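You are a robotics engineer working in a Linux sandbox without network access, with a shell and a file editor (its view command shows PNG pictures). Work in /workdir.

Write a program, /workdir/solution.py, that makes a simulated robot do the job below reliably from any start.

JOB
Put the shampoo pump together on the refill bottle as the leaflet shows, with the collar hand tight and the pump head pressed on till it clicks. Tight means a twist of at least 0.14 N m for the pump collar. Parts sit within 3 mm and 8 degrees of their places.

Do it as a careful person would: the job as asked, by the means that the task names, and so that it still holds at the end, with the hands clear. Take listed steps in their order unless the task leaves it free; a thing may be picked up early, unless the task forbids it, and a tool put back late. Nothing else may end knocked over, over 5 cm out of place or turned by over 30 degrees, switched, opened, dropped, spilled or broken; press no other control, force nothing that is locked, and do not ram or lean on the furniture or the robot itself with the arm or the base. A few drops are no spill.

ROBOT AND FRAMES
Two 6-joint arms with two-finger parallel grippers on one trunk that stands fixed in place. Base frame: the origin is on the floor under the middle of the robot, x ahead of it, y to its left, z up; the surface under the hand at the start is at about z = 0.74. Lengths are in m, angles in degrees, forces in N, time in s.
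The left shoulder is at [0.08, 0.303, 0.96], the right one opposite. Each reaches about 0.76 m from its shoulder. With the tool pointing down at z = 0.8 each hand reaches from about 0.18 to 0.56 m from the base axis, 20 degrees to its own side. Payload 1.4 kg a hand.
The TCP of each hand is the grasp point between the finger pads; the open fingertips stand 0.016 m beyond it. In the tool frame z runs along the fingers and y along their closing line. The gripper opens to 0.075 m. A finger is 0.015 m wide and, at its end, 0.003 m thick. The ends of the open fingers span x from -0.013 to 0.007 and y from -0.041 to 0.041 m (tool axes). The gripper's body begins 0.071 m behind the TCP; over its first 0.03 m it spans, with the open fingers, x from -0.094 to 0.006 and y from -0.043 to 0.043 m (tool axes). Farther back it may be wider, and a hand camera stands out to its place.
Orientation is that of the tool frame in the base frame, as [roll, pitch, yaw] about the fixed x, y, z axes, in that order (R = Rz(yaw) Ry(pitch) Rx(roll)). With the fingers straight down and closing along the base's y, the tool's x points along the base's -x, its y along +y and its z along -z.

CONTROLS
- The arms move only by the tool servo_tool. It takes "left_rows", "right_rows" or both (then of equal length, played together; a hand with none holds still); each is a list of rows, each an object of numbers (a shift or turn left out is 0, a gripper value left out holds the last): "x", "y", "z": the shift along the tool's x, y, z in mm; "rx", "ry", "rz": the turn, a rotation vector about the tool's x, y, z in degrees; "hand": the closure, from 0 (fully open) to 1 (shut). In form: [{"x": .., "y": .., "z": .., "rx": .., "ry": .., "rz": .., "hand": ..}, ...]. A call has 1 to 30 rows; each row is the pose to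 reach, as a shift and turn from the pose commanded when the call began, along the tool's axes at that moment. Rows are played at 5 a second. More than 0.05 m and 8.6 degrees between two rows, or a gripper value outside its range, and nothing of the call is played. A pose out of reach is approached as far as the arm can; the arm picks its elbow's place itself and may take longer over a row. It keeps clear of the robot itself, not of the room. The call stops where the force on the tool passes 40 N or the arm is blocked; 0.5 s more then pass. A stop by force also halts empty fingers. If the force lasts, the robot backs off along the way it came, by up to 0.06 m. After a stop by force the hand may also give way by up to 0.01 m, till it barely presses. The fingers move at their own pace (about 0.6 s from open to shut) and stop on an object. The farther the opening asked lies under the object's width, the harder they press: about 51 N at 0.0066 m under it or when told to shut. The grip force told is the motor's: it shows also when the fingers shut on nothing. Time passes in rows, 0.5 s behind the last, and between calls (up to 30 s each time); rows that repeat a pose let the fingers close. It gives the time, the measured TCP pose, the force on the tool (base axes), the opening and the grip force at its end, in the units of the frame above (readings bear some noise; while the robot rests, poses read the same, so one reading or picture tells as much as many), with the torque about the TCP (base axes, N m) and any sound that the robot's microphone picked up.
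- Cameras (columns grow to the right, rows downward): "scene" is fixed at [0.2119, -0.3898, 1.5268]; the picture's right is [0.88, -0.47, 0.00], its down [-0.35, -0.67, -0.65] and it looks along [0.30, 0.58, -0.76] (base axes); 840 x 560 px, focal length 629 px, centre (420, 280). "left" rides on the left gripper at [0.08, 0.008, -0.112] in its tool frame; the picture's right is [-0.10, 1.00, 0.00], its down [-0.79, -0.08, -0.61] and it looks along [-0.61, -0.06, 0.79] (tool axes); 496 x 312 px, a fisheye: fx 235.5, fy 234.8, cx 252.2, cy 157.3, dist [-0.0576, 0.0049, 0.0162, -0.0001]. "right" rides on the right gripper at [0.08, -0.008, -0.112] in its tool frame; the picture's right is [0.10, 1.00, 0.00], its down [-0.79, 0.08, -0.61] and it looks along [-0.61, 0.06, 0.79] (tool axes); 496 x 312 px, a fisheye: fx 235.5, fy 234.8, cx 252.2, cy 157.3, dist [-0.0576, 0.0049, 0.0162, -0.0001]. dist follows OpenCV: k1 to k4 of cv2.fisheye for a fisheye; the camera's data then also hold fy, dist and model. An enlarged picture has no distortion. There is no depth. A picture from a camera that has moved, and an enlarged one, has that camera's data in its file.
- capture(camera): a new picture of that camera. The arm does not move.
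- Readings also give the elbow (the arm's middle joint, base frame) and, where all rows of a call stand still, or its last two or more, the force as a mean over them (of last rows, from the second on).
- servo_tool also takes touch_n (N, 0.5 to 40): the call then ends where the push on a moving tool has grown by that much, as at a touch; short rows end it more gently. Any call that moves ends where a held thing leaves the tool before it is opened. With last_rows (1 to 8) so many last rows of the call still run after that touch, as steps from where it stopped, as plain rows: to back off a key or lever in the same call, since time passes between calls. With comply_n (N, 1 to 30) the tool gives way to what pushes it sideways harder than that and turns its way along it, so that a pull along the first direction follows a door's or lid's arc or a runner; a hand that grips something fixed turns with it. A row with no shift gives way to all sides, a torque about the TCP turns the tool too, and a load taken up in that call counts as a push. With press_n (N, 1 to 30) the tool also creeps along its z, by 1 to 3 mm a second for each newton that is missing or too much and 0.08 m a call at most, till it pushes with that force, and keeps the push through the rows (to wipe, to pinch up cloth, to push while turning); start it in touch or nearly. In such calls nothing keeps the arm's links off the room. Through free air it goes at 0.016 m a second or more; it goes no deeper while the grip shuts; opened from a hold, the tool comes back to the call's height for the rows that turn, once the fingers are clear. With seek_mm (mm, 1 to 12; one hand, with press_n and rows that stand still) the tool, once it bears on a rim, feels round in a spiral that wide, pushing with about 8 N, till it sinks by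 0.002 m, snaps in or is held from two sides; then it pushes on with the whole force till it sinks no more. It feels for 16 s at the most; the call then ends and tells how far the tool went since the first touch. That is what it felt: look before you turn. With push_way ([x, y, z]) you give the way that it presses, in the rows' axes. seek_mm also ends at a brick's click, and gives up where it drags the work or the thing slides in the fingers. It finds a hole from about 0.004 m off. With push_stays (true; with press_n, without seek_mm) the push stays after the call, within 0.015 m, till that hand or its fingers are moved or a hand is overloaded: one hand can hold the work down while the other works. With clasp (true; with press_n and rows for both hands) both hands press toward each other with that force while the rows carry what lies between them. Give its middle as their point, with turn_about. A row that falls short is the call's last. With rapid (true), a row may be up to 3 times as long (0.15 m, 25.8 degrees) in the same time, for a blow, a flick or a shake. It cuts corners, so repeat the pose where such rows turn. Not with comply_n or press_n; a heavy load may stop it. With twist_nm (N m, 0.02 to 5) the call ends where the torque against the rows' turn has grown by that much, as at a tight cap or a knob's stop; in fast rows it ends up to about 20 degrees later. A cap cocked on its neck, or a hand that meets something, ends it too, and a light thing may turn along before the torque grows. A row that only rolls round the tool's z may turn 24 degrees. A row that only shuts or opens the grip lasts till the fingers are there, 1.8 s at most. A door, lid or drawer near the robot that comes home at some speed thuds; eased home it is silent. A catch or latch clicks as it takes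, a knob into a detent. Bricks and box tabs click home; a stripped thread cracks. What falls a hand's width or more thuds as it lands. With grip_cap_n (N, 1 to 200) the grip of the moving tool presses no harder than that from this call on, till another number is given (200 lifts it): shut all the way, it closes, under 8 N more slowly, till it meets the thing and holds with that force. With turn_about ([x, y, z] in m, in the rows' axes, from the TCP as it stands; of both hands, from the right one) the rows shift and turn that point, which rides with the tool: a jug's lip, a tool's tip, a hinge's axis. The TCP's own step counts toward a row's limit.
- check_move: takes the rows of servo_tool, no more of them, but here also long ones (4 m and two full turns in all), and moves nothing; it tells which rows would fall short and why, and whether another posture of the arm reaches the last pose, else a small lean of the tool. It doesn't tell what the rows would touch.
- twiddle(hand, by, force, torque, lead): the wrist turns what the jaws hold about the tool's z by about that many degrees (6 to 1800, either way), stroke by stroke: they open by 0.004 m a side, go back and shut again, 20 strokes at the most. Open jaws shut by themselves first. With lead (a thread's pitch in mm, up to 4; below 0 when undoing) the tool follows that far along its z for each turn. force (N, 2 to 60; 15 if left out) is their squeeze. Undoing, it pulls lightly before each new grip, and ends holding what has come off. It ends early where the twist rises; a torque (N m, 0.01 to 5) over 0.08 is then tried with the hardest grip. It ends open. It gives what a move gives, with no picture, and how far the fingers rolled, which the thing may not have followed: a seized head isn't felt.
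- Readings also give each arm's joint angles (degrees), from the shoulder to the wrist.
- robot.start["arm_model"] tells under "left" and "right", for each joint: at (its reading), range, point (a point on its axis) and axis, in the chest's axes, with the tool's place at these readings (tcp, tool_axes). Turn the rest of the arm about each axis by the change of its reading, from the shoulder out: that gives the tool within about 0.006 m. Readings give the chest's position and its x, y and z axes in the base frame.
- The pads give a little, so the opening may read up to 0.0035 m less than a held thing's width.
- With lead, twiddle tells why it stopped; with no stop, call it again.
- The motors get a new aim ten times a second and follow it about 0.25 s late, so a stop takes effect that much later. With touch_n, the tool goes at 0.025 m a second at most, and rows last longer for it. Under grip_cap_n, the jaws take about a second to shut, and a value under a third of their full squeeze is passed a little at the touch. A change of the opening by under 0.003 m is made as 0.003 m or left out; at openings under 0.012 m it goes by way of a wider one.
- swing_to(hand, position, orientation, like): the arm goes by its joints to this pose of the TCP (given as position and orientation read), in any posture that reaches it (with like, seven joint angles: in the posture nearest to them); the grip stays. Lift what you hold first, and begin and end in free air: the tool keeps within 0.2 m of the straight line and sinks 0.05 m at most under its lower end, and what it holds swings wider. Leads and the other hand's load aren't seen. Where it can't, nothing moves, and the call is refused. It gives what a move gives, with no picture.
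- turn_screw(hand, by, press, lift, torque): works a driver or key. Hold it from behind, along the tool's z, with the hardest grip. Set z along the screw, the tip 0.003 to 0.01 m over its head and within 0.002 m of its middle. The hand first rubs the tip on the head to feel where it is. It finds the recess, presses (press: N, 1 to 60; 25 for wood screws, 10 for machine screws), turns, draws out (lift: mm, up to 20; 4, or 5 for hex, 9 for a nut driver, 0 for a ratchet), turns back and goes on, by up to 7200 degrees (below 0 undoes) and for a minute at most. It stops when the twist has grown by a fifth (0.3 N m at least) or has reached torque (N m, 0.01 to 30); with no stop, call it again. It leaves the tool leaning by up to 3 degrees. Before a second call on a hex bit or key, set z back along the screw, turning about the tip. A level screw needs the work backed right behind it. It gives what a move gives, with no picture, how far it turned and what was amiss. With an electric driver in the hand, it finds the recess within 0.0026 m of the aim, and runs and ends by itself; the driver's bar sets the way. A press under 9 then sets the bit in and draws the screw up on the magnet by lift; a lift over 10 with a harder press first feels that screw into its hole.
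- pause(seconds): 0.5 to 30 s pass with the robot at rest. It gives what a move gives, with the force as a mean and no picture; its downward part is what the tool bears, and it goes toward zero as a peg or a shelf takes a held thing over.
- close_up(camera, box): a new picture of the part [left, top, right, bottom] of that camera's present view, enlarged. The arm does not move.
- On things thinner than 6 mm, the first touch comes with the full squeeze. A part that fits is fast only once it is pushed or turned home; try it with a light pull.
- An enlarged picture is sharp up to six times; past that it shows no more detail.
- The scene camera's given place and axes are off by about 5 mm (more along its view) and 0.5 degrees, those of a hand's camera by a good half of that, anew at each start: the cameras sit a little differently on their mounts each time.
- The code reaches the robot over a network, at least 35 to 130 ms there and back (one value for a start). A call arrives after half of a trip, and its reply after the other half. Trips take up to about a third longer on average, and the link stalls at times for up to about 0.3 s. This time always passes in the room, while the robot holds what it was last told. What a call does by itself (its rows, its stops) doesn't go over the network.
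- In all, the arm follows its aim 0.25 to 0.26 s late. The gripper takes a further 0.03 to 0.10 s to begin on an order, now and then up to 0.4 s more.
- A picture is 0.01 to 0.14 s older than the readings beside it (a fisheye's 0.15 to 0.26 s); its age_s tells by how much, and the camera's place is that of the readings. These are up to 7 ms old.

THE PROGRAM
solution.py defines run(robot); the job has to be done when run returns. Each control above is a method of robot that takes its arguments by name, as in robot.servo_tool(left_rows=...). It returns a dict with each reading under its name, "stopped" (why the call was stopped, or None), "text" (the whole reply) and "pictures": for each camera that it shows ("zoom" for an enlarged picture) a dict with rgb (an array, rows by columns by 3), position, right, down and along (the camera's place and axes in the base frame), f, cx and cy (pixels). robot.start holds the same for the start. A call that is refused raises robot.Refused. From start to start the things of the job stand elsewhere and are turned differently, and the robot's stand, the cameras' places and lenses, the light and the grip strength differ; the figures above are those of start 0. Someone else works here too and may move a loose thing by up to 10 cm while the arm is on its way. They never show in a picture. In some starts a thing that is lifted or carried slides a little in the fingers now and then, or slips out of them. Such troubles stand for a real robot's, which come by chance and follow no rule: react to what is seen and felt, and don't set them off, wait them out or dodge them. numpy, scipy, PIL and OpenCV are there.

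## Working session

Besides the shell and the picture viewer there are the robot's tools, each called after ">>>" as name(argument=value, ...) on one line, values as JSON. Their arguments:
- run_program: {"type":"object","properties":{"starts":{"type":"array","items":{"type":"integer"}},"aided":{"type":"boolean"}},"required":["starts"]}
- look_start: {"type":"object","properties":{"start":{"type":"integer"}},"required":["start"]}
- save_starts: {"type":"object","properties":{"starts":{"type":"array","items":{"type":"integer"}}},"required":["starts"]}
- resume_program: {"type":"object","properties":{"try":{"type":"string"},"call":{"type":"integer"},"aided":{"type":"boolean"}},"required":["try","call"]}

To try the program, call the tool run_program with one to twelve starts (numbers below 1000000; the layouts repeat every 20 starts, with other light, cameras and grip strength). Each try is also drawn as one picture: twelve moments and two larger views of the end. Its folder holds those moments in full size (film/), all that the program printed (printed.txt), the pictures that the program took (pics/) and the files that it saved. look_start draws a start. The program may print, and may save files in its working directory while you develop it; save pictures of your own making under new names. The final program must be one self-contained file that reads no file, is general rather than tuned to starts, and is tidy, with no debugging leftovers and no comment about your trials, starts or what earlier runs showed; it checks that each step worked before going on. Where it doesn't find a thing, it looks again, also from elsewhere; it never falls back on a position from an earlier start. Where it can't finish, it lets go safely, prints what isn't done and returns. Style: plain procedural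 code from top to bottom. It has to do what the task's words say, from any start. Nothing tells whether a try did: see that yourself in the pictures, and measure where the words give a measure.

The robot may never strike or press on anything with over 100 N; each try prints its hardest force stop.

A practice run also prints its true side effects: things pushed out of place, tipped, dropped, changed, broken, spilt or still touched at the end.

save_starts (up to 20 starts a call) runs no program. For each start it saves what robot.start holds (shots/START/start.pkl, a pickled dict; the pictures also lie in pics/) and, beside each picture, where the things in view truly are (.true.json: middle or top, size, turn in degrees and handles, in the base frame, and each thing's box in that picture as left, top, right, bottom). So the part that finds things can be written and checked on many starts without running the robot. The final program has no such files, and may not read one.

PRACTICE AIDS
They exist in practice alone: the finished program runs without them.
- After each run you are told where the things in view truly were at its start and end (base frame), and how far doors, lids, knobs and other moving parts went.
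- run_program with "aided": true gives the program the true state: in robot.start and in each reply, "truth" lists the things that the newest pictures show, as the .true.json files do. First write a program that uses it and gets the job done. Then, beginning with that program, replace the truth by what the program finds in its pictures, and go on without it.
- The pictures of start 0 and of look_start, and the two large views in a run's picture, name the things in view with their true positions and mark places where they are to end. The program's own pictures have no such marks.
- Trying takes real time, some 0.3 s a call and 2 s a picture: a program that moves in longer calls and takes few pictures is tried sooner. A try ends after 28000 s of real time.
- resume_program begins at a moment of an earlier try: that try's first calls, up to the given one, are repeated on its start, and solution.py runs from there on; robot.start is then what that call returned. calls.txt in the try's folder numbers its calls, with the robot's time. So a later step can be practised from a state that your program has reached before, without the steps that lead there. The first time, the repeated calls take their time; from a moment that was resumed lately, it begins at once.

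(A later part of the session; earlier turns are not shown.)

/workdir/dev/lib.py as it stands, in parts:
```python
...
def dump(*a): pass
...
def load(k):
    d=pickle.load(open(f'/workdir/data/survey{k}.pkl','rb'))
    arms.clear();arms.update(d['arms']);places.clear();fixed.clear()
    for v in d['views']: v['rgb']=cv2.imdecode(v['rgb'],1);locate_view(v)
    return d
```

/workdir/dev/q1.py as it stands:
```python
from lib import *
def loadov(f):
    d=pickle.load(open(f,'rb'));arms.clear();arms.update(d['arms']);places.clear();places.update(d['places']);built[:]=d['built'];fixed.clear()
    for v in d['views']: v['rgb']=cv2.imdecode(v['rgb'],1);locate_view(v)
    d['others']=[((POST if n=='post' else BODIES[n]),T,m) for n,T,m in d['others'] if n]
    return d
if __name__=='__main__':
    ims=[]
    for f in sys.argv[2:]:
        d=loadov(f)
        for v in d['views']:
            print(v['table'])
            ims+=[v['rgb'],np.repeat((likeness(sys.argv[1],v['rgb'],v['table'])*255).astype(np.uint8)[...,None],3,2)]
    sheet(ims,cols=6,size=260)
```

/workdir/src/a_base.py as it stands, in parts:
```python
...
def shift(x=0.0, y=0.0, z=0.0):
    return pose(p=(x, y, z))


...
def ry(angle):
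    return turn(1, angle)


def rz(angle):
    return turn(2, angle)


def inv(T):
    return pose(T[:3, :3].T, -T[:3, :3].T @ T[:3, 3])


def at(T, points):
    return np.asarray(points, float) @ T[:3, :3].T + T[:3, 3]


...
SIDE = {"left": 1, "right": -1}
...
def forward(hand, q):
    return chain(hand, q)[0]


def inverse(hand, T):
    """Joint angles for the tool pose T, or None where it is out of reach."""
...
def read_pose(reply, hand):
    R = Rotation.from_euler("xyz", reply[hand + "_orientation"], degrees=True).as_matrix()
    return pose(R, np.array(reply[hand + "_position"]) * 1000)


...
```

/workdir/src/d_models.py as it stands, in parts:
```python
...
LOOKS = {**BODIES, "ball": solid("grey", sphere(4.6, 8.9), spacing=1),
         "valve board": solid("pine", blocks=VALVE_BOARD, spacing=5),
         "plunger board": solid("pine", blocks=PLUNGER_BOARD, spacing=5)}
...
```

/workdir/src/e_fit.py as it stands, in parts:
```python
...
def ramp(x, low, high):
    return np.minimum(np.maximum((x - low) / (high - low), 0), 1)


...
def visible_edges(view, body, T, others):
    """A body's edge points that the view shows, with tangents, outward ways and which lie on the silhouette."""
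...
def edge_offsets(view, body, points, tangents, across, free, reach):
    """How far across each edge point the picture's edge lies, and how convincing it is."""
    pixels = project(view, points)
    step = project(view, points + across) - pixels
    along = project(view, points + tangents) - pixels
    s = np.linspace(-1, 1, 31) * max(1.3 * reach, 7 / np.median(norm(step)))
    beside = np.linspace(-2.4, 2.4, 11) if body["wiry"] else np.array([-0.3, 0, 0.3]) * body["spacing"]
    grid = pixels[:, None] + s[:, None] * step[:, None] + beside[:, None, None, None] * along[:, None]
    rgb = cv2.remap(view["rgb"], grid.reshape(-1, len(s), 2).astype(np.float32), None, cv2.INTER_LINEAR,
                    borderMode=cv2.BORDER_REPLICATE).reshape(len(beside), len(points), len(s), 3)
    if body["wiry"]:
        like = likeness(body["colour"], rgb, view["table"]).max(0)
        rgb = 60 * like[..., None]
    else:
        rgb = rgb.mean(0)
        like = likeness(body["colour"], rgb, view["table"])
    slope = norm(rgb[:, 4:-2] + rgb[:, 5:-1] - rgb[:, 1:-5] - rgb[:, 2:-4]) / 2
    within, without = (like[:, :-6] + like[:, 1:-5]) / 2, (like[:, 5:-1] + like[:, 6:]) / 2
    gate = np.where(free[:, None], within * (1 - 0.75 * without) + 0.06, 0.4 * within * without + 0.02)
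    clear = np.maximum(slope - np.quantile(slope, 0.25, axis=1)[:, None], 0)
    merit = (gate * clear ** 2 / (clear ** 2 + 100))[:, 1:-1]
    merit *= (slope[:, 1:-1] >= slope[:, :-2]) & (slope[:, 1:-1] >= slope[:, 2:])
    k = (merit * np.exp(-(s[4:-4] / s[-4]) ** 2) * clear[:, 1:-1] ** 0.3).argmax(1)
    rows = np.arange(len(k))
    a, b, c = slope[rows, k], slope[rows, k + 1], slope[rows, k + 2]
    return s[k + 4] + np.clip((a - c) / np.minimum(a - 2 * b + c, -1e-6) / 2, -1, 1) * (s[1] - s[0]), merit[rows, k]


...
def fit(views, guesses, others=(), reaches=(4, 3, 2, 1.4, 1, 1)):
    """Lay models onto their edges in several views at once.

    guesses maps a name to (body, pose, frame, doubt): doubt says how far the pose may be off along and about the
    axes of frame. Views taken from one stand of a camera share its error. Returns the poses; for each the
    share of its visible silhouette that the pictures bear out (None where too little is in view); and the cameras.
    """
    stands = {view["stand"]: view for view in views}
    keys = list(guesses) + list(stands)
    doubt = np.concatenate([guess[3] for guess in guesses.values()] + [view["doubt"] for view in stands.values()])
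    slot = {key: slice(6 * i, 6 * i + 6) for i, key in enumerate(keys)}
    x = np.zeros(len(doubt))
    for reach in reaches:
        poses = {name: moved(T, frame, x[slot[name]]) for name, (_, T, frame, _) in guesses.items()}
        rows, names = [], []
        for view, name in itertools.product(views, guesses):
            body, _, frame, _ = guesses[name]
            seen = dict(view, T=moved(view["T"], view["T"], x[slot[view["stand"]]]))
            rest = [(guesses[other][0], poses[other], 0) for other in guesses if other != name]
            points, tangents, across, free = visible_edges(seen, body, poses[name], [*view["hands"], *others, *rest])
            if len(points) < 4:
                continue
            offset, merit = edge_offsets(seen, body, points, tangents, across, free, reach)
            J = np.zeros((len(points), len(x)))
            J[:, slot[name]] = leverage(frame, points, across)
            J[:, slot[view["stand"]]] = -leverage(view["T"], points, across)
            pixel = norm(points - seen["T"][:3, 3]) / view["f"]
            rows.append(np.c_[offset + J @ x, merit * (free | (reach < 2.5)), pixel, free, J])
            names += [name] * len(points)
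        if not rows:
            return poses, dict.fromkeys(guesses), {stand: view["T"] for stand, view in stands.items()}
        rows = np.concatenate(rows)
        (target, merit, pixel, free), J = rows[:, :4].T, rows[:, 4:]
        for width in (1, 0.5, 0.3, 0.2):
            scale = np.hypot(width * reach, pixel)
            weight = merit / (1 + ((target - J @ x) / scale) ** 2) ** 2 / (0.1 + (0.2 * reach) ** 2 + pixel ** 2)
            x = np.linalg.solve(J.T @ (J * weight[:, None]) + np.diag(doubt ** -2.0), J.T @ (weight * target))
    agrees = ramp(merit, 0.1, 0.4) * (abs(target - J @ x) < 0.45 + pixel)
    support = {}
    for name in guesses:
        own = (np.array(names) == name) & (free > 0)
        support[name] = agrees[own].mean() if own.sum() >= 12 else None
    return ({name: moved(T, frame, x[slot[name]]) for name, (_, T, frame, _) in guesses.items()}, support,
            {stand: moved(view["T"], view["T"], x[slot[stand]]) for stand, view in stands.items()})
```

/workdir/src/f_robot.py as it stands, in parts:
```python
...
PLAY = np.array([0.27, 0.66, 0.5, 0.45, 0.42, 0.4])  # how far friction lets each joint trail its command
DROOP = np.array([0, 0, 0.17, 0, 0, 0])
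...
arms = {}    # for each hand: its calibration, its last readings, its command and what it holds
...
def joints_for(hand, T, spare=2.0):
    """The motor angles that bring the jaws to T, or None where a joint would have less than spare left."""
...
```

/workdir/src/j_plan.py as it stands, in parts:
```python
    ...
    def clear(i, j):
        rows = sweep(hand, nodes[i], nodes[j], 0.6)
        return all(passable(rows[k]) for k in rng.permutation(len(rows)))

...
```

View /workdir/pics/v.png

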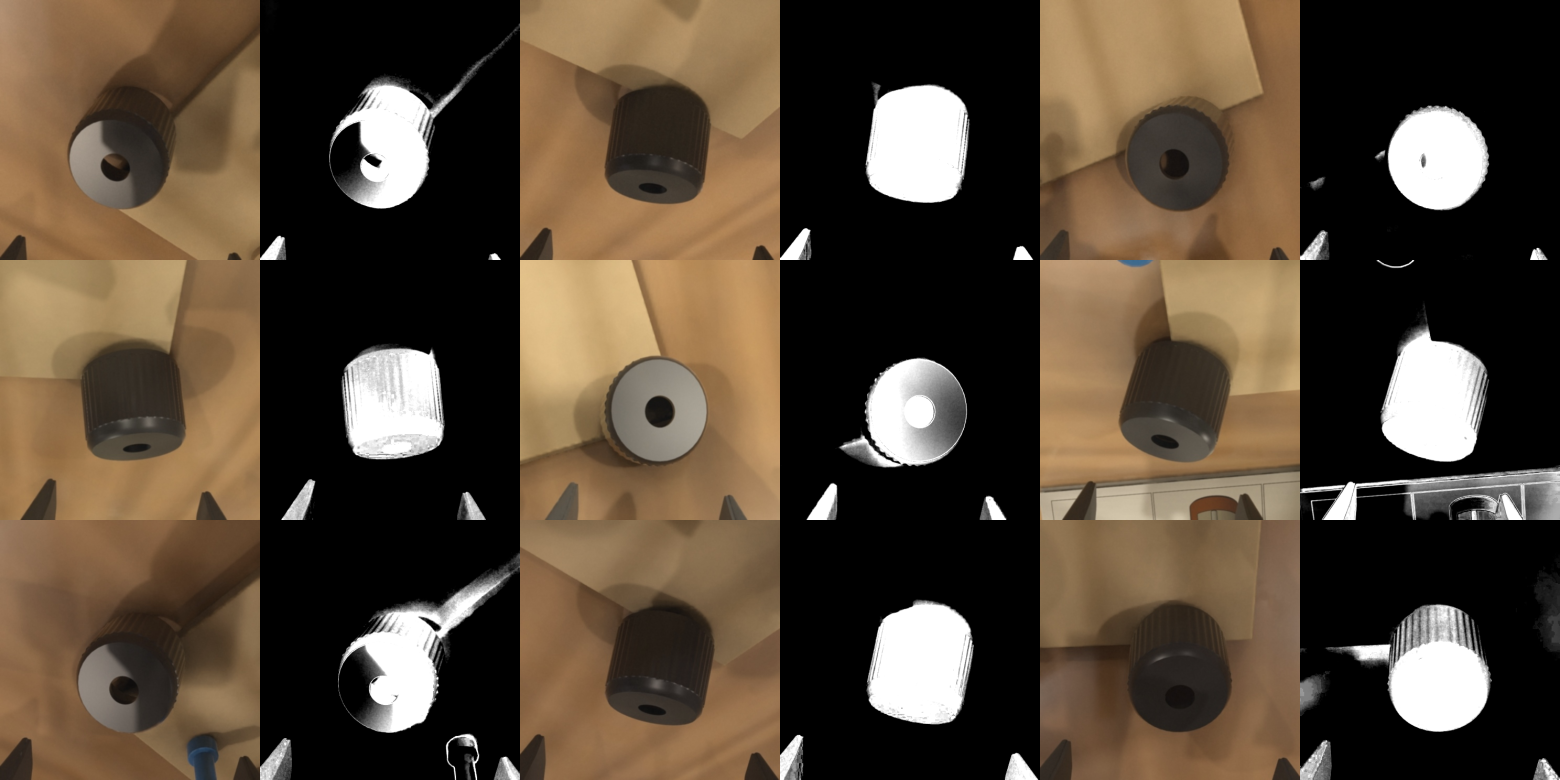

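```bash
cd /workdir/dev && cat > q2.py <<'E'
from q1 import *
import collections
stats=collections.defaultdict(list)
for f in sorted(glob.glob('../runs/01[12]_start*/ov/*.pkl')):
    d=loadov(f)
    if 'guesses' not in d: continue
    poses,sup,cams=d['result']
    for n,T in poses.items():
        if (sup[n] or 0)<.15: continue
        body=LOOKS[n]
        for v in d['views']:
            v=dict(v,T=cams[v['stand']])
            p,t,a,free=visible_edges(v,body,T,[*v['hands'],*d['others'],*[(LOOKS[m],U,0) for m,U in poses.items() if m!=n]])
            if len(p)<4: continue
            off,merit=edge_offsets(v,body,p,t,a,free,1.4)
            L=at(inv(T),p);r=np.hypot(L[:,0],L[:,1]);ring=abs((t@T[:3,2]))<.01
            for i in range(len(p)):
                key=(n,'ring',round(r[i],1),round(L[i,2],1),bool(free[i])) if ring[i] else (n,'side',0,int(L[i,2]//10*10),bool(free[i]))
                stats[key].append((off[i],merit[i]))
for k in sorted(stats):
    a=np.array(stats[k])
    if len(a)>40: print(k,len(a),'off',np.quantile(a[:,0],[.25,.5,.75]),'merit',np.quantile(a[:,1],[.25,.5,.75]))
E
python3 q2.py
```

```text
('ball', 'ring', np.float64(4.0), np.float64(6.6), True) 60 off [-0.7  -0.38 -0.08] merit [0.38 0.71 0.93]
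('ball', 'ring', np.float64(4.0), np.float64(11.2), True) 75 off [-0.62 -0.32  0.11] merit [0.32 0.73 0.94]
('ball', 'ring', np.float64(4.5), np.float64(8.1), True) 65 off [-0.29  0.01  0.16] merit [0.25 0.41 0.92]
('ball', 'ring', np.float64(4.5), np.float64(9.7), True) 62 off [-0.09  0.27  0.84] merit [0.17 0.3  0.75]
('ball', 'side', 0, 0, True) 68 off [-0.41  0.09  0.45] merit [0.04 0.3  0.85]
('barrel', 'ring', np.float64(3.5), np.float64(1.0), True) 87 off [-0.28 -0.09  0.04] merit [0.11 0.4  0.75]
('barrel', 'ring', np.float64(3.5), np.float64(69.0), False) 43 off [-0.42  0.32  0.8 ] merit [0.01 0.02 0.18]
('barrel', 'ring', np.float64(9.0), np.float64(69.0), False) 167 off [-0.24 -0.06  0.06] merit [0.02 0.02 0.16]
('barrel', 'ring', np.float64(9.0), np.float64(69.0), True) 151 off [-0.23 -0.04  0.02] merit [0.05 0.17 0.61]
('barrel', 'ring', np.float64(9.9), np.float64(129.8), False) 784 off [-0.66  0.01  0.22] merit [0.13 0.33 0.4 ]
('barrel', 'ring', np.float64(11.0), np.float64(131.0), False) 1061 off [-0.08  0.07  0.16] merit [0.32 0.39 0.41]
('barrel', 'ring', np.float64(12.2), np.float64(74.0), True) 130 off [-0.19 -0.06 -0.03] merit [0.06 0.58 0.85]
('barrel', 'ring', np.float64(12.2), np.float64(119.0), False) 103 off [-0.27  0.07  0.36] merit [0.   0.01 0.29]
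('barrel', 'ring', np.float64(12.3), np.float64(74.0), True) 122 off [-0.14 -0.07 -0.02] merit [0.05 0.18 0.71]
('barrel', 'ring', np.float64(13.0), np.float64(123.0), False) 636 off [-0.13 -0.03  0.06] merit [0.15 0.25 0.34]
('barrel', 'ring', np.float64(13.0), np.float64(131.0), False) 619 off [-0.07 -0.01  0.06] merit [0.29 0.37 0.4 ]
('barrel', 'ring', np.float64(13.0), np.float64(131.0), True) 804 off [-0.05 -0.01  0.04] merit [0.3  0.78 0.99]
('barrel', 'ring', np.float64(18.3), np.float64(119.0), False) 569 off [0.   0.05 0.1 ] merit [0.02 0.07 0.3 ]
('barrel', 'ring', np.float64(18.3), np.float64(119.0), True) 661 off [0.01 0.06 0.09] merit [0.4  0.76 0.97]
('barrel', 'ring', np.float64(18.3), np.float64(123.0), False) 793 off [-0.05  0.01  0.07] merit [0.19 0.31 0.37]
('barrel', 'ring', np.float64(18.3), np.float64(123.0), True) 834 off [0.01 0.05 0.1 ] merit [0.3  0.69 0.96]
('barrel', 'side', 0, 0, True) 228 off [-0.15 -0.01  0.06] merit [0.12 0.42 0.82]
('barrel', 'side', 0, 10, True) 260 off [-0.09  0.01  0.07] merit [0.12 0.41 0.85]
('barrel', 'side', 0, 20, True) 240 off [-0.08  0.01  0.07] merit [0.11 0.42 0.8 ]
('barrel', 'side', 0, 30, True) 282 off [-0.1   0.    0.05] merit [0.2  0.54 0.8 ]
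('barrel', 'side', 0, 40, True) 234 off [-0.07  0.01  0.08] merit [0.23 0.47 0.86]
('barrel', 'side', 0, 50, True) 257 off [-0.05  0.03  0.11] merit [0.15 0.37 0.89]
('barrel', 'side', 0, 60, True) 144 off [-0.08  0.03  0.1 ] merit [0.05 0.15 0.66]
('barrel', 'side', 0, 70, True) 278 off [-0.08 -0.03  0.02] merit [0.14 0.52 0.91]
('barrel', 'side', 0, 80, True) 198 off [-0.05 -0.02  0.01] merit [0.44 0.82 0.98]
('barrel', 'side', 0, 90, True) 144 off [-0.05 -0.02  0.01] merit [0.41 0.8  0.98]
('barrel', 'side', 0, 100, True) 136 off [-0.03  0.    0.03] merit [0.37 0.67 1.  ]
('barrel', 'side', 0, 110, False) 56 off [-0.37 -0.03  0.15] merit [0.07 0.32 0.38]
('barrel', 'side', 0, 110, True) 136 off [-0.04  0.03  0.1 ] merit [0.27 0.54 0.94]
('barrel', 'side', 0, 120, False) 199 off [-0.3  -0.03  0.03] merit [0.2  0.31 0.37]
('barrel', 'side', 0, 120, True) 195 off [-0.02  0.05  0.1 ] merit [0.31 0.61 0.97]
('bottle', 'ring', np.float64(16.3), np.float64(122.0), False) 1165 off [-0.14  0.12  0.51] merit [0.06 0.14 0.2 ]
('bottle', 'ring', np.float64(18.5), np.float64(104.3), False) 145 off [0.01 0.42 0.66] merit [0.06 0.13 0.19]
('bottle', 'ring', np.float64(18.5), np.float64(122.0), False) 1048 off [-0.26 -0.02  0.38] merit [0.09 0.15 0.22]
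('bottle', 'ring', np.float64(18.5), np.float64(122.0), True) 601 off [-0.12 -0.02  0.05] merit [0.77 0.99 1.03]
('bottle', 'ring', np.float64(27.6), np.float64(89.4), True) 639 off [-0.04  0.25  0.52] merit [0.12 0.34 0.65]
('bottle', 'ring', np.float64(28.6), np.float64(2.5), True) 278 off [-0.24  0.01  0.24] merit [0.03 0.05 0.06]
('bottle', 'ring', np.float64(28.6), np.float64(84.0), True) 933 off [-0.2  -0.04  0.08] merit [0.37 0.63 0.78]
('bottle', 'side', 0, 50, True) 60 off [-0.6  -0.23  0.15] merit [0.06 0.08 0.16]
('bottle', 'side', 0, 60, True) 88 off [-0.67 -0.11  0.27] merit [0.06 0.15 0.24]
('bottle', 'side', 0, 70, True) 108 off [-0.46 -0.05  0.27] merit [0.11 0.24 0.43]
('bottle', 'side', 0, 80, True) 188 off [-0.35 -0.01  0.27] merit [0.14 0.44 0.71]
('bottle', 'side', 0, 90, True) 236 off [-0.31  0.03  0.29] merit [0.17 0.47 0.71]
('bottle', 'side', 0, 100, False) 88 off [-0.08  0.27  0.52] merit [0.06 0.13 0.24]
('bottle', 'side', 0, 100, True) 100 off [-0.44 -0.14  0.15] merit [0.16 0.35 0.69]
('bottle', 'side', 0, 110, False) 98 off [-0.35 -0.1   0.28] merit [0.14 0.2  0.24]
('bottle', 'side', 0, 110, True) 188 off [0.01 0.15 0.45] merit [0.43 0.76 0.93]
('bottle', 'side', 0, 120, True) 47 off [0.01 0.14 0.28] merit [0.42 0.8  1.  ]
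('collar', 'ring', np.float64(6.6), np.float64(32.3), False) 162 off [-0.11 -0.    0.08] merit [0.06 0.15 0.25]
('collar', 'ring', np.float64(6.6), np.float64(35.5), False) 300 off [-0.04 -0.01  0.01] merit [0.28 0.38 0.4 ]
('collar', 'ring', np.float64(6.6), np.float64(35.5), True) 73 off [-0.07 -0.05 -0.03] merit [0.29 0.3  0.94]
('collar', 'ring', np.float64(20.0), np.float64(0.0), True) 65 off [-0.13 -0.06  0.03] merit [0.25 0.5  0.75]
('collar', 'ring', np.float64(21.0), np.float64(35.5), False) 672 off [-0.07 -0.03  0.01] merit [0.09 0.22 0.35]
('collar', 'ring', np.float64(21.0), np.float64(35.5), True) 495 off [-0.04 -0.    0.03] merit [0.15 0.46 0.99]
('collar', 'ring', np.float64(22.0), np.float64(33.3), True) 81 off [-0.07  0.05  0.45] merit [0.23 0.58 0.88]
('collar', 'ring', np.float64(22.9), np.float64(0.0), True) 646 off [-0.1  -0.02  0.07] merit [0.05 0.16 0.69]
('collar', 'ring', np.float64(22.9), np.float64(30.5), True) 139 off [-0.45  0.18  0.37] merit [0.06 0.19 0.4 ]
('collar', 'side', 0, 0, True) 203 off [-0.88  0.    0.47] merit [0.06 0.3  0.46]
('collar', 'side', 0, 10, True) 133 off [-0.56 -0.13  0.19] merit [0.13 0.31 0.49]
('collar', 'side', 0, 20, True) 147 off [-0.13  0.24  0.47] merit [0.17 0.28 0.5 ]
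('collar', 'side', 0, 30, True) 80 off [-0.06  0.11  0.29] merit [0.13 0.39 0.72]
('piston', 'ring', np.float64(4.5), np.float64(50.0), False) 66 off [-0.06  0.01  0.35] merit [0.02 0.16 0.28]
('piston', 'ring', np.float64(5.9), np.float64(11.7), False) 63 off [-0.19  0.05  0.23] merit [0.05 0.12 0.27]
('piston', 'ring', np.float64(5.9), np.float64(48.5), False) 43 off [-0.04  0.1   0.15] merit [0.03 0.11 0.23]
('piston', 'ring', np.float64(5.9), np.float64(48.5), True) 41 off [-0.13 -0.    0.02] merit [0.08 0.46 1.02]
('piston', 'ring', np.float64(9.0), np.float64(1.2), True) 88 off [-0.01  0.04  0.11] merit [0.05 0.1  0.39]
('piston', 'ring', np.float64(9.0), np.float64(11.0), False) 90 off [-0.65 -0.02  0.12] merit [0.25 0.3  0.36]
('piston', 'ring', np.float64(9.0), np.float64(11.0), True) 63 off [-0.    0.07  0.14] merit [0.36 0.83 0.99]
('piston', 'side', 0, 0, True) 90 off [-0.05  0.02  0.08] merit [0.18 0.62 0.85]
('piston', 'side', 0, 10, False) 56 off [-0.    0.14  0.19] merit [0.16 0.23 0.31]
('piston', 'side', 0, 10, True) 44 off [-0.04 -0.01  0.04] merit [0.12 0.33 0.82]
('piston', 'side', 0, 20, True) 66 off [-0.04 -0.01  0.04] merit [0.06 0.23 0.42]
('piston', 'side', 0, 30, True) 54 off [-0.05 -0.02  0.05] merit [0.06 0.22 0.47]
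('seal', 'ring', np.float64(12.7), np.float64(0.0), True) 915 off [-0.08 -0.03  0.01] merit [0.35 0.75 1.04]
('seal', 'ring', np.float64(12.7), np.float64(10.0), False) 1186 off [-0.14  0.01  0.04] merit [0.27 0.35 0.39]
('seal', 'ring', np.float64(12.7), np.float64(10.0), True) 550 off [-0.02  0.01  0.04] merit [0.43 0.68 0.86]
('seal', 'ring', np.float64(13.7), np.float64(11.0), False) 2263 off [-0.03  0.01  0.1 ] merit [0.25 0.34 0.38]
('seal', 'ring', np.float64(13.7), np.float64(11.0), True) 188 off [-0.06 -0.01  0.02] merit [0.84 1.   1.04]
('seal', 'ring', np.float64(14.2), np.float64(0.0), True) 377 off [-0.06 -0.02  0.01] merit [0.28 0.57 1.04]
('seal', 'ring', np.float64(15.6), np.float64(1.4), False) 194 off [0.11 0.41 0.96] merit [0.02 0.03 0.08]
('seal', 'ring', np.float64(15.6), np.float64(1.4), True) 261 off [-0.3  -0.14  0.46] merit [0.69 0.87 1.  ]
('seal', 'ring', np.float64(15.6), np.float64(6.0), False) 79 off [0.28 0.31 0.39] merit [0.4  0.41 0.41]
('seal', 'ring', np.float64(18.5), np.float64(6.0), False) 595 off [-0.01  0.04  0.13] merit [0.02 0.1  0.37]
('seal', 'ring', np.float64(18.5), np.float64(6.0), True) 974 off [-0.02  0.01  0.04] merit [0.54 0.77 0.94]
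('seal', 'ring', np.float64(18.5), np.float64(11.0), False) 1142 off [-0.04  0.    0.04] merit [0.18 0.32 0.39]
('seal', 'ring', np.float64(18.5), np.float64(11.0), True) 1829 off [-0.03 -0.    0.02] merit [0.73 0.93 1.01]
('seal', 'side', 0, 0, True) 198 off [-0.13 -0.02  0.03] merit [0.62 0.91 1.03]
('seal', 'side', 0, 10, True) 67 off [-0.01  0.02  0.07] merit [0.66 0.92 1.01]
('spring', 'ring', np.float64(8.9), np.float64(0.0), True) 45 off [-1.33 -1.33 -0.37] merit [0.   0.   0.51]
('spring', 'ring', np.float64(8.9), np.float64(29.8), True) 77 off [-0.12 -0.05  0.02] merit [1.03 1.03 1.03]
```

```bash
cd /workdir && python3 - <<'E'
import re
s=open('src/e_fit.py').read()
s=s.replace('''    """How far across each edge point the picture's edge lies, and how convincing it is."""''','''    """How far across each edge point the picture's edge lies, how much it counts, and how plain it is."""''')
s=s.replace('''    return s[k + 4] + np.clip((a - c) / np.minimum(a - 2 * b + c, -1e-6) / 2, -1, 1) * (s[1] - s[0]), merit[rows, k]
''','''    offset = s[k + 4] + np.clip((a - c) / np.minimum(a - 2 * b + c, -1e-6) / 2, -1, 1) * (s[1] - s[0])
    return offset, merit[rows, k], ramp(clear[rows, k + 1], 2.5, 7) * (0.5 + 0.5 * like[:, :15].max(1))
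''')
s=s.replace("offset, merit = edge_offsets(","offset, merit, plain = edge_offsets(")
s=s.replace("pixel, free, J])","pixel, plain, J])")
s=s.replace("(target, merit, pixel, free), J","(target, merit, pixel, plain), J")
s=s.replace('''    agrees = ramp(merit, 0.1, 0.4) * (abs(target - J @ x) < 0.45 + pixel)
    support = {}
    for name in guesses:
        own = (np.array(names) == name) & (free > 0)
        support[name] = agrees[own].mean() if own.sum() >= 12 else None
''','''    agrees = plain * (abs(target - J @ x) < 0.3 + pixel)
    support = {name: agrees[np.array(names) == name].mean() if names.count(name) >= 12 else None for name in guesses}
''')
s=s.replace("share of its visible silhouette","share of its visible edges")
open('src/e_fit.py','w').write(s)
E
cd dev && cat > q3.py <<'E'
from q1 import *
import collections
pos=collections.defaultdict(list);neg=collections.defaultdict(list);rng=np.random.default_rng(0)
for f in sorted(glob.glob('../runs/01[12]_start*/ov/*.pkl')):
    d=loadov(f)
    if 'guesses' not in d: continue
    g={n:(LOOKS[n],*x[1:]) for n,x in d['guesses'].items()}
    poses,sup,cams=fit(d['views'],g,d['others'],(5,4,3,2,1.4,1,1))
    for n in g:
        pos[n].append((round(sup[n] or 0,2),f[8:].replace('_start','s').replace('/ov/',':')[:12]))
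        for _ in range(2):
            S=shift(*at(rz(rng.uniform(0,360)),[rng.uniform(12,40),0,0]))
            s2=fit(d['views'],{n:(g[n][0],S@g[n][1],S@g[n][2],g[n][3])},d['others'],(5,4,3,2,1.4,1,1))[1]
            neg[n].append(round(s2[n] or 0,2))
for n in pos: print(n,len(pos[n]),'pos',' '.join('%.2f(%s)'%p for p in sorted(pos[n])[:5]),'med',np.median([p[0] for p in pos[n]]),'\n     neg',np.array(sorted(neg[n])[::-1][:8]),np.median(neg[n]))
E
time python3 q3.py
```

```text
bottle 38 pos 0.48(011s10:0018_) 0.52(011s1:0060_f) 0.56(012s10:0055_) 0.57(011s10:0012_) 0.58(011s5:0075_f) med 0.63 
     neg [0.29 0.27 0.26 0.24 0.23 0.22 0.2  0.2 ] 0.06
seal 34 pos 0.34(011s1:0119_f) 0.39(011s1:0133_f) 0.42(011s1:0126_f) 0.45(011s1:0114_f) 0.71(011s16:0067_) med 0.85 
     neg [0.36 0.26 0.26 0.25 0.23 0.23 0.22 0.21] 0.10500000000000001
barrel 25 pos 0.11(011s1:0171_f) 0.26(011s16:0160_) 0.69(011s1:0119_f) 0.70(011s1:0126_f) 0.70(011s1:0133_f) med 0.82 
     neg [0.42 0.4  0.35 0.3  0.29 0.28 0.28 0.28] 0.13
ball 10 pos 0.18(011s9:0143_f) 0.20(011s1:0171_f) 0.21(011s9:0148_f) 0.30(011s16:0160_) 0.49(011s16:0145_) med 0.49 
     neg [0.36 0.2  0.2  0.15 0.08 0.06 0.03 0.02] 0.01
spring 3 pos 0.67(011s9:0188_f) 1.00(011s9:0169_f) 1.00(011s9:0175_f) med 1.0 
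     neg [0.23 0.2  0.17 0.07 0.   0.  ] 0.12000000000000001
piston 4 pos 0.71(011s9:0234_f) 0.83(011s9:0227_f) 0.86(011s9:0216_f) 0.87(011s9:0210_f) med 0.845 
     neg [0.1  0.09 0.09 0.08 0.04 0.03 0.02 0.02] 0.06
collar 13 pos 0.61(012s1:0037_f) 0.63(012s10:0046_) 0.67(012s10:0044_) 0.70(012s10:0058_) 0.72(011s9:0256_f) med 0.74 
     neg [0.68 0.55 0.28 0.15 0.14 0.11 0.11 0.11] 0.07
real	1m7.520s
user	0m44.225s
sys	0m0.165s
```

```bash
cd /workdir && cat > dev/mont.py <<'E'
import cv2,sys,glob,numpy as np
size=int(sys.argv[1]);cols=1560//size;ims=[]
for pat in sys.argv[2:]:
    r,rest=pat.split(':');r,k=r.split('s')
    for c in rest.split(','):
      for f in sorted(glob.glob(f'/workdir/runs/{int(r):03d}_start{k}/ov/{c.zfill(4) if c.isdigit() else c}*.jpg')):
        im=cv2.imread(f);h=im.shape[0]
        for i in range(im.shape[1]//h):
            t=cv2.resize(im[:,i*h:(i+1)*h],(size,size),interpolation=cv2.INTER_AREA)
            cv2.putText(t,f's{k} '+f.split('/')[-1][:-4],(3,12),0,.4,(255,255,255),1);ims.append(t)
while len(ims)%cols: ims.append(np.zeros_like(ims[0]))
cv2.imwrite('/workdir/pics/v.png',np.vstack([np.hstack(ims[i:i+cols]) for i in range(0,len(ims),cols)]))
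E
ls runs/011_start9/ov/*.jpg | xargs -n1 basename | tr '\n' ' '; python3 dev/mont.py 310 11s9:140,143,148,155,156,157,158,159 11s1:114,119 11s16:143,145; grep -E "measure|miss|entry|end|lower|refit|gripped|at grasp" runs/011_start9/log.txt | cut -c1-200
```

```text
0009_find_bottle.jpg 0012_fit_bottle.jpg 0018_fit_bottle.jpg 0038_find_seal.jpg 0041_fit_seal.jpg 0047_fit_seal.jpg 0060_fit_seal_bottle.jpg 0079_find_barrel.jpg 0082_fit_barrel.jpg 0088_fit_barrel.jpg 0099_fit_barrel_seal.jpg 0107_fit_barrel_seal.jpg 0126_find_ball.jpg 0129_fit_ball.jpg 0135_fit_ball.jpg 0143_fit_ball_barrel.jpg 0148_fit_ball_barrel.jpg 0166_find_spring.jpg 0169_fit_spring.jpg 0175_fit_spring.jpg 0188_fit_spring_barrel.jpg 0207_find_piston.jpg 0210_fit_piston.jpg 0216_fit_piston.jpg 0227_fit_piston_barrel.jpg 0234_fit_piston_barrel.jpg 0253_find_collar.jpg 0256_fit_collar.jpg 0262_fit_collar.jpg 0270_fit_collar_barrel.jpg 12 22s refit bottle 0.43 [ 3.33 -2.14 -0.01 -0.    0.   -0.  ]
18 28s refit bottle 0.50 [ 0.5   0.32 -0.2  -0.    0.   -0.  ]
23 34s at grasp [ 1.57 -1.55  0.3  -0.13 -0.27  0.02]
24 36s gripped 36.60 30.20
41 70s refit seal 0.93 [-0.9  -0.93  0.22 -0.23  0.46  0.  ]
47 76s refit seal 0.94 [ 0.11  0.89 -0.16 -0.06  0.13 -0.  ]
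52 81s at grasp [-2.8  -1.42 -3.04 -0.13  0.78  0.04]
53 84s gripped 35.70 7.30
60 99s measure seal {seal: 0.94, bottle: 0.70} held [-0.85 -1.91  0.46 -0.54 -1.85 -0.97] base [-2.05 -2.69  2.42 -0.15 -0.1   0.  ]
60 99s   miss [-0.7   0.57  2.47] 1.81
60 99s lower 124 114
65 105s   entry [-0.65  0.45 -0.02] [1.60, -0.70, -0.50]
66 107s   end [-0.8   0.3  -1.25] [0.90, 0.50, 2.50]
82 131s refit barrel 0.99 [-0.3  -1.76  0.04 -0.09 -0.01 -0.28]
88 137s refit barrel 0.99 [ 0.36 -0.37  0.33 -0.03 -0.02  0.03]
91 141s at grasp [ 0.11 -0.31 -0.78 -0.27 -0.07 -0.31]
92 143s gripped 23.20 24.10
99 161s measure barrel {barrel: 0.70, seal: 0.88} held [ 0.83  0.61 -0.48  0.19 -0.17 -0.23] base [-0.39  0.2  -0.5  -0.08  0.12  0.  ]
99 161s   miss [ 0.24 -0.33  0.71] 0.45
99 161s lower None 66
104 167s   entry [ 1.14 -1.24  0.24] [1.30, -0.40, 1.40]
105 173s   end [0.54 1.14 0.67] [-0.30, 0.50, 0.30]
107 173s measure barrel {barrel: 0.63, seal: 0.85} held [-0.12  0.33  0.44  0.24  0.25 -0.04] base [ 1.09 -0.11 -0.02  0.01  0.1   0.  ]
107 173s   miss [1.76 0.69 0.21] 0.51
107 173s lower 60 41.00
112 179s   entry [ 2.1  -1.75  1.78] [2.00, -0.90, 0.70]
113 181s   end [ 2.66  1.36 -0.06] [-1.50, 0.90, 1.30]
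129 208s refit ball 0.74 [ 1.46 -0.3   0.06 -0.   -0.   -0.  ]
135 213s refit ball 0.62 [-0.81  0.25 -0.05 -0.   -0.   -0.  ]
138 217s at grasp [ 0.54  0.06  0.31 -0.   -0.23 -0.25]
139 220s gripped 11.80 7.30
143 229s measure ball {ball: 0.24, barrel: 0.87} held [-0.59 -0.42  0.19  0.    0.    0.  ] base [ 0.45 -2.45  0.64 -0.01 -0.01  0.  ]
143 229s   miss [ 1.74 -2.78  0.4 ] 0.31
148 233s measure ball {ball: 0.24, barrel: 0.86} held [ 0.02  0.01 -0.01 -0.   -0.   -0.  ] base [ 0.23 -0.03  0.34 -0.    0.01 -0.  ]
148 233s   miss [ 0.59 -0.11  0.42] 0.22
148 233s lower 142 137.00
153 238s   entry [ 0.76 -2.32  0.21] [2.30, -3.40, 0.80]
154 240s   end [ 0.5  -0.15  0.11] [0.40, 0.20, 0.20]
169 266s refit spring 1.00 [-1.39 -0.62 -0.12  0.19 -0.35 -0.  ]
175 272s refit spring 1.00 [ 0.07 -2.12 -0.18  0.61 -0.03 -0.  ]
180 278s at grasp [-2.4  -1.56 -3.15 -0.02  0.35 -0.2 ]
181 280s gripped 17.00 6.70
188 296s measure spring {spring: 0.62, barrel: 0.90} held [ 0.23  0.52  1.86 -0.92  0.84  0.16] base [-2.15  0.29  0.52 -0.08  0.24 -0.  ]
188 296s   miss [ 0.4  -1.1  -0.21] 1.55
188 296s lower 141 120.00
193 302s   entry [ 1.78 -0.42  0.94] [2.70, -0.60, -0.50]
194 304s   end [-1.19 -0.45  0.57] [0.50, -0.60, 0.70]
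210 331s refit piston 0.53 [ 0.71  1.76  0.29  0.2  -0.08 -0.  ]
216 337s refit piston 0.60 [-0.59  1.18  0.11 -0.08 -0.    0.  ]
219 341s at grasp [-0.02 -0.47  0.38 -0.06  0.04  0.04]
220 343s gripped 11.20 10.50
227 359s measure piston {piston: 0.54, barrel: 0.85} held [ 0.27 -0.66  0.28 -0.2   0.02 -0.08] base [ 1.52  2.86 -0.61 -0.08  0.22  0.  ]
227 359s   miss [ 3.21  3.26 -1.44] 0.32
234 364s measure piston {piston: 0.50, barrel: 0.70} held [ 0.25  0.44  0.13  0.48 -0.2   0.18] base [ 0.61 -0.35  0.19  0.    0.03 -0.  ]
234 364s   miss [1.65 0.41 0.77] 0.24
234 364s lower 141 120.00
239 370s   entry [ 1.07 -0.01 -0.12] [1.50, 1.50, 0.40]
240 372s   end [-0.81  0.05 -4.02] [2.20, 2.20, 4.70]
256 399s refit collar 0.45 [-0.24  0.46 -0.12  0.42  0.04 -0.05]
262 405s refit collar 0.39 [ 0.38  2.69  0.19 -0.05  0.12  0.05]
266 410s at grasp [-0.17 -0.16  0.25  0.25  0.33 -0.26]
267 412s gripped 45.30 16.90
270 418s measure collar {collar: 0.54, barrel: 0.95} held [ 0.3  -0.22  0.92 -0.35 -0.33  0.13] base [-0.07  0.85  0.79 -0.01 -0.   -0.  ]
270 418s   miss [-0.63  0.43  0.64] 0.52
270 418s lower None 107.00
275 424s   entry [0.42 1.63 1.87] [1.30, 2.40, 0.70]
276 430s   end [-0.05 -1.59 -8.34] [1.80, 1.80, 6.70]
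```

View /workdir/pics/v.png

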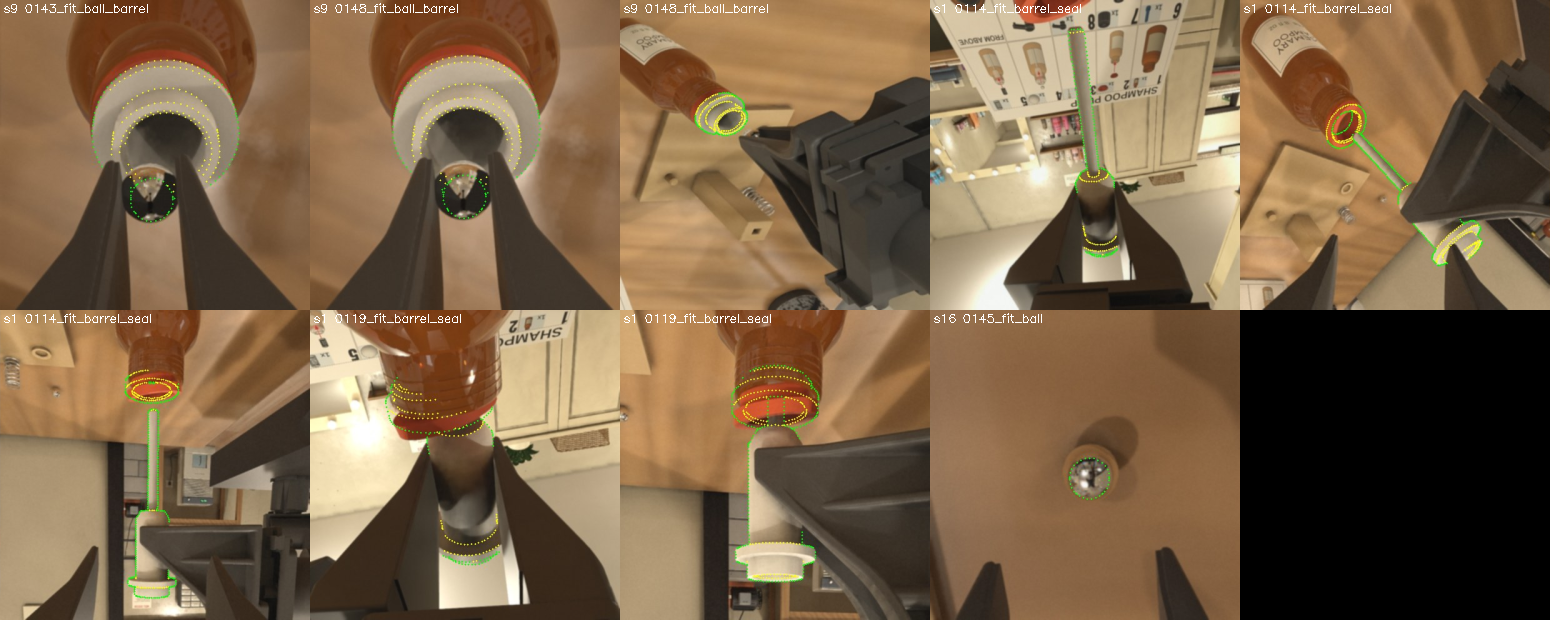

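```bash
cd /workdir/dev && cat > fr.py <<'E'
from lib import *
import collections
out=[]
for S in (2,3,4,6,7,8,12):
    D=pickle.load(open(f'../runs/012_start{S}/dyn.pkl','rb'))
    D=[d for d in D if d[1]=='servo_tool']
    P,A,Gg,L=pickle.load(open(f'../data/found{S}.pkl','rb'));arms.update(A)
    rng=np.random.default_rng(S)
    home={h:joints_for(h,shift(rng.uniform(360,420),s*160,940)@rz(-s*rng.uniform(0,20))@ry(180)) for h,s in SIDE.items()}
    Q=lambda d,h: inverse(h,read_pose(d[3],h))
    first=next(i for i,d in enumerate(D) if all(abs(d[2][h]-home[h]).max()<1 for h in SIDE))
    n0=len(out)
    for i in range(len(D)-first-1):
        prev,cur=D[first+i],D[first+i+1]
        kind='approach' if i%2 else 'dither';n=int(rng.choice([1,2,4])) if kind=='approach' else int(rng.choice([4,6,8]))
        for h in SIDE:
            q=Q(prev,h);t=q+rng.uniform(-.45,.45,6)+np.clip(home[h]-q,-.1,.1);s=rng.choice([-1,1],6)
            if kind=='approach':
                d=rng.choice([.5,1,1.6]);path=[t-s*(d+PLAY)]*2+[t+s*(PLAY-d*(1-(k+1)/n)) for k in range(n)]+[t+s*PLAY];r=dict(d=d)
            else:
                A=rng.choice([1,1.4,1.8,2.3,3]);fade=rng.choice([0,.5,.8]);path=[t+s*PLAY*A*(-1)**k*(1-fade*k/(n-1)) for k in range(n)]+[t];r=dict(A=A,fade=fade)
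            if abs(path[-1]-cur[2][h]).max()<.01: out.append(dict(r,kind=kind,n=n,s=s,t=t,q0=q,c0=prev[2][h],path=path,h=h,S=S,q=Q(cur,h)))
    print(S,len(D)-first-1,len(out)-n0)
pickle.dump(out,open('fr.pkl','wb'))
G=collections.defaultdict(list)
for r in out:
    G[(r['kind'],'d',r['d']) if 'd' in r else (r['kind'],'A',r['A'])].append(r);G[(r['kind'],'n',r['n'])].append(r)
    if 'fade' in r: G[(r['kind'],'f',r['fade'])].append(r)
for k in sorted(G):
    E=np.array([(r['q']-r['t']-DROOP) for r in G[k]]);s=np.array([r['s'] for r in G[k]])
    tip=np.array([forward(r['h'],r['q'])[:3,3]-forward(r['h'],r['t']+DROOP)[:3,3] for r in G[k]])
    print(k,len(E),'bias',(E*s).mean(0),'sd',(E*s).std(0),'xy rms %.2f'%np.sqrt((tip[:,:2]**2).sum(1).mean()),'z %.2f'%tip[:,2].std())
E
python3 fr.py
```

```text
2 3 6
3 62 124
4 17 34
6 0 0
7 6 12
8 10 20
12 5 10
('approach', 'd', np.float64(0.5)) 35 bias [-0.   -0.09  0.13  0.16  0.07  0.09] sd [0.09 0.16 0.29 0.19 0.12 0.13] xy rms 1.36 z 0.94
('approach', 'd', np.float64(1.0)) 32 bias [-0.01 -0.13  0.05  0.19 -0.    0.13] sd [0.13 0.22 0.27 0.15 0.11 0.14] xy rms 1.33 z 1.48
('approach', 'd', np.float64(1.6)) 33 bias [ 0.01 -0.18  0.04  0.14 -0.01  0.1 ] sd [0.1  0.23 0.25 0.2  0.13 0.12] xy rms 1.14 z 1.55
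('approach', 'n', 1) 30 bias [-0.03 -0.23 -0.05  0.15  0.08  0.12] sd [0.11 0.23 0.3  0.2  0.1  0.14] xy rms 1.43 z 1.80
('approach', 'n', 2) 28 bias [-0.   -0.14  0.04  0.17  0.04  0.12] sd [0.11 0.21 0.21 0.15 0.11 0.13] xy rms 1.15 z 1.38
('approach', 'n', 4) 42 bias [ 0.03 -0.06  0.19  0.17 -0.03  0.08] sd [0.09 0.15 0.25 0.19 0.13 0.12] xy rms 1.25 z 0.84
('dither', 'A', np.float64(1.0)) 26 bias [ 0.02 -0.02 -0.01 -0.06 -0.03  0.03] sd [0.11 0.22 0.19 0.13 0.1  0.1 ] xy rms 1.08 z 1.41
('dither', 'A', np.float64(1.4)) 19 bias [ 0.02 -0.01 -0.08 -0.01  0.01 -0.06] sd [0.09 0.15 0.2  0.11 0.08 0.1 ] xy rms 0.98 z 0.97
('dither', 'A', np.float64(1.8)) 22 bias [ 0.07  0.05  0.   -0.07  0.   -0.02] sd [0.1  0.22 0.22 0.18 0.07 0.1 ] xy rms 0.96 z 1.25
('dither', 'A', np.float64(2.3)) 22 bias [ 0.03 -0.03 -0.07 -0.13 -0.08 -0.07] sd [0.09 0.16 0.28 0.2  0.12 0.12] xy rms 1.26 z 1.15
('dither', 'A', np.float64(3.0)) 17 bias [ 0.03  0.04 -0.08 -0.15 -0.05 -0.11] sd [0.11 0.18 0.23 0.15 0.11 0.12] xy rms 1.13 z 1.53
('dither', 'f', np.float64(0.0)) 27 bias [-0.01 -0.07 -0.16 -0.16 -0.11 -0.09] sd [0.11 0.19 0.29 0.19 0.1  0.12] xy rms 1.34 z 1.56
('dither', 'f', np.float64(0.5)) 44 bias [ 0.04  0.04 -0.02 -0.09 -0.03 -0.04] sd [0.09 0.18 0.19 0.14 0.07 0.12] xy rms 1.00 z 1.32
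('dither', 'f', np.float64(0.8)) 35 bias [ 0.06  0.02  0.02 -0.    0.03 -0.  ] sd [0.1  0.2  0.18 0.14 0.09 0.09] xy rms 0.99 z 1.06
('dither', 'n', 4) 28 bias [ 0.03  0.02 -0.04 -0.07 -0.04 -0.04] sd [0.11 0.2  0.28 0.18 0.12 0.11] xy rms 1.30 z 1.22
('dither', 'n', 6) 46 bias [ 0.04 -0.02 -0.05 -0.09 -0.02 -0.03] sd [0.09 0.19 0.22 0.16 0.1  0.12] xy rms 1.07 z 1.40
('dither', 'n', 8) 32 bias [ 0.03  0.01 -0.04 -0.09 -0.03 -0.06] sd [0.11 0.19 0.18 0.16 0.08 0.11] xy rms 0.91 z 1.22
```

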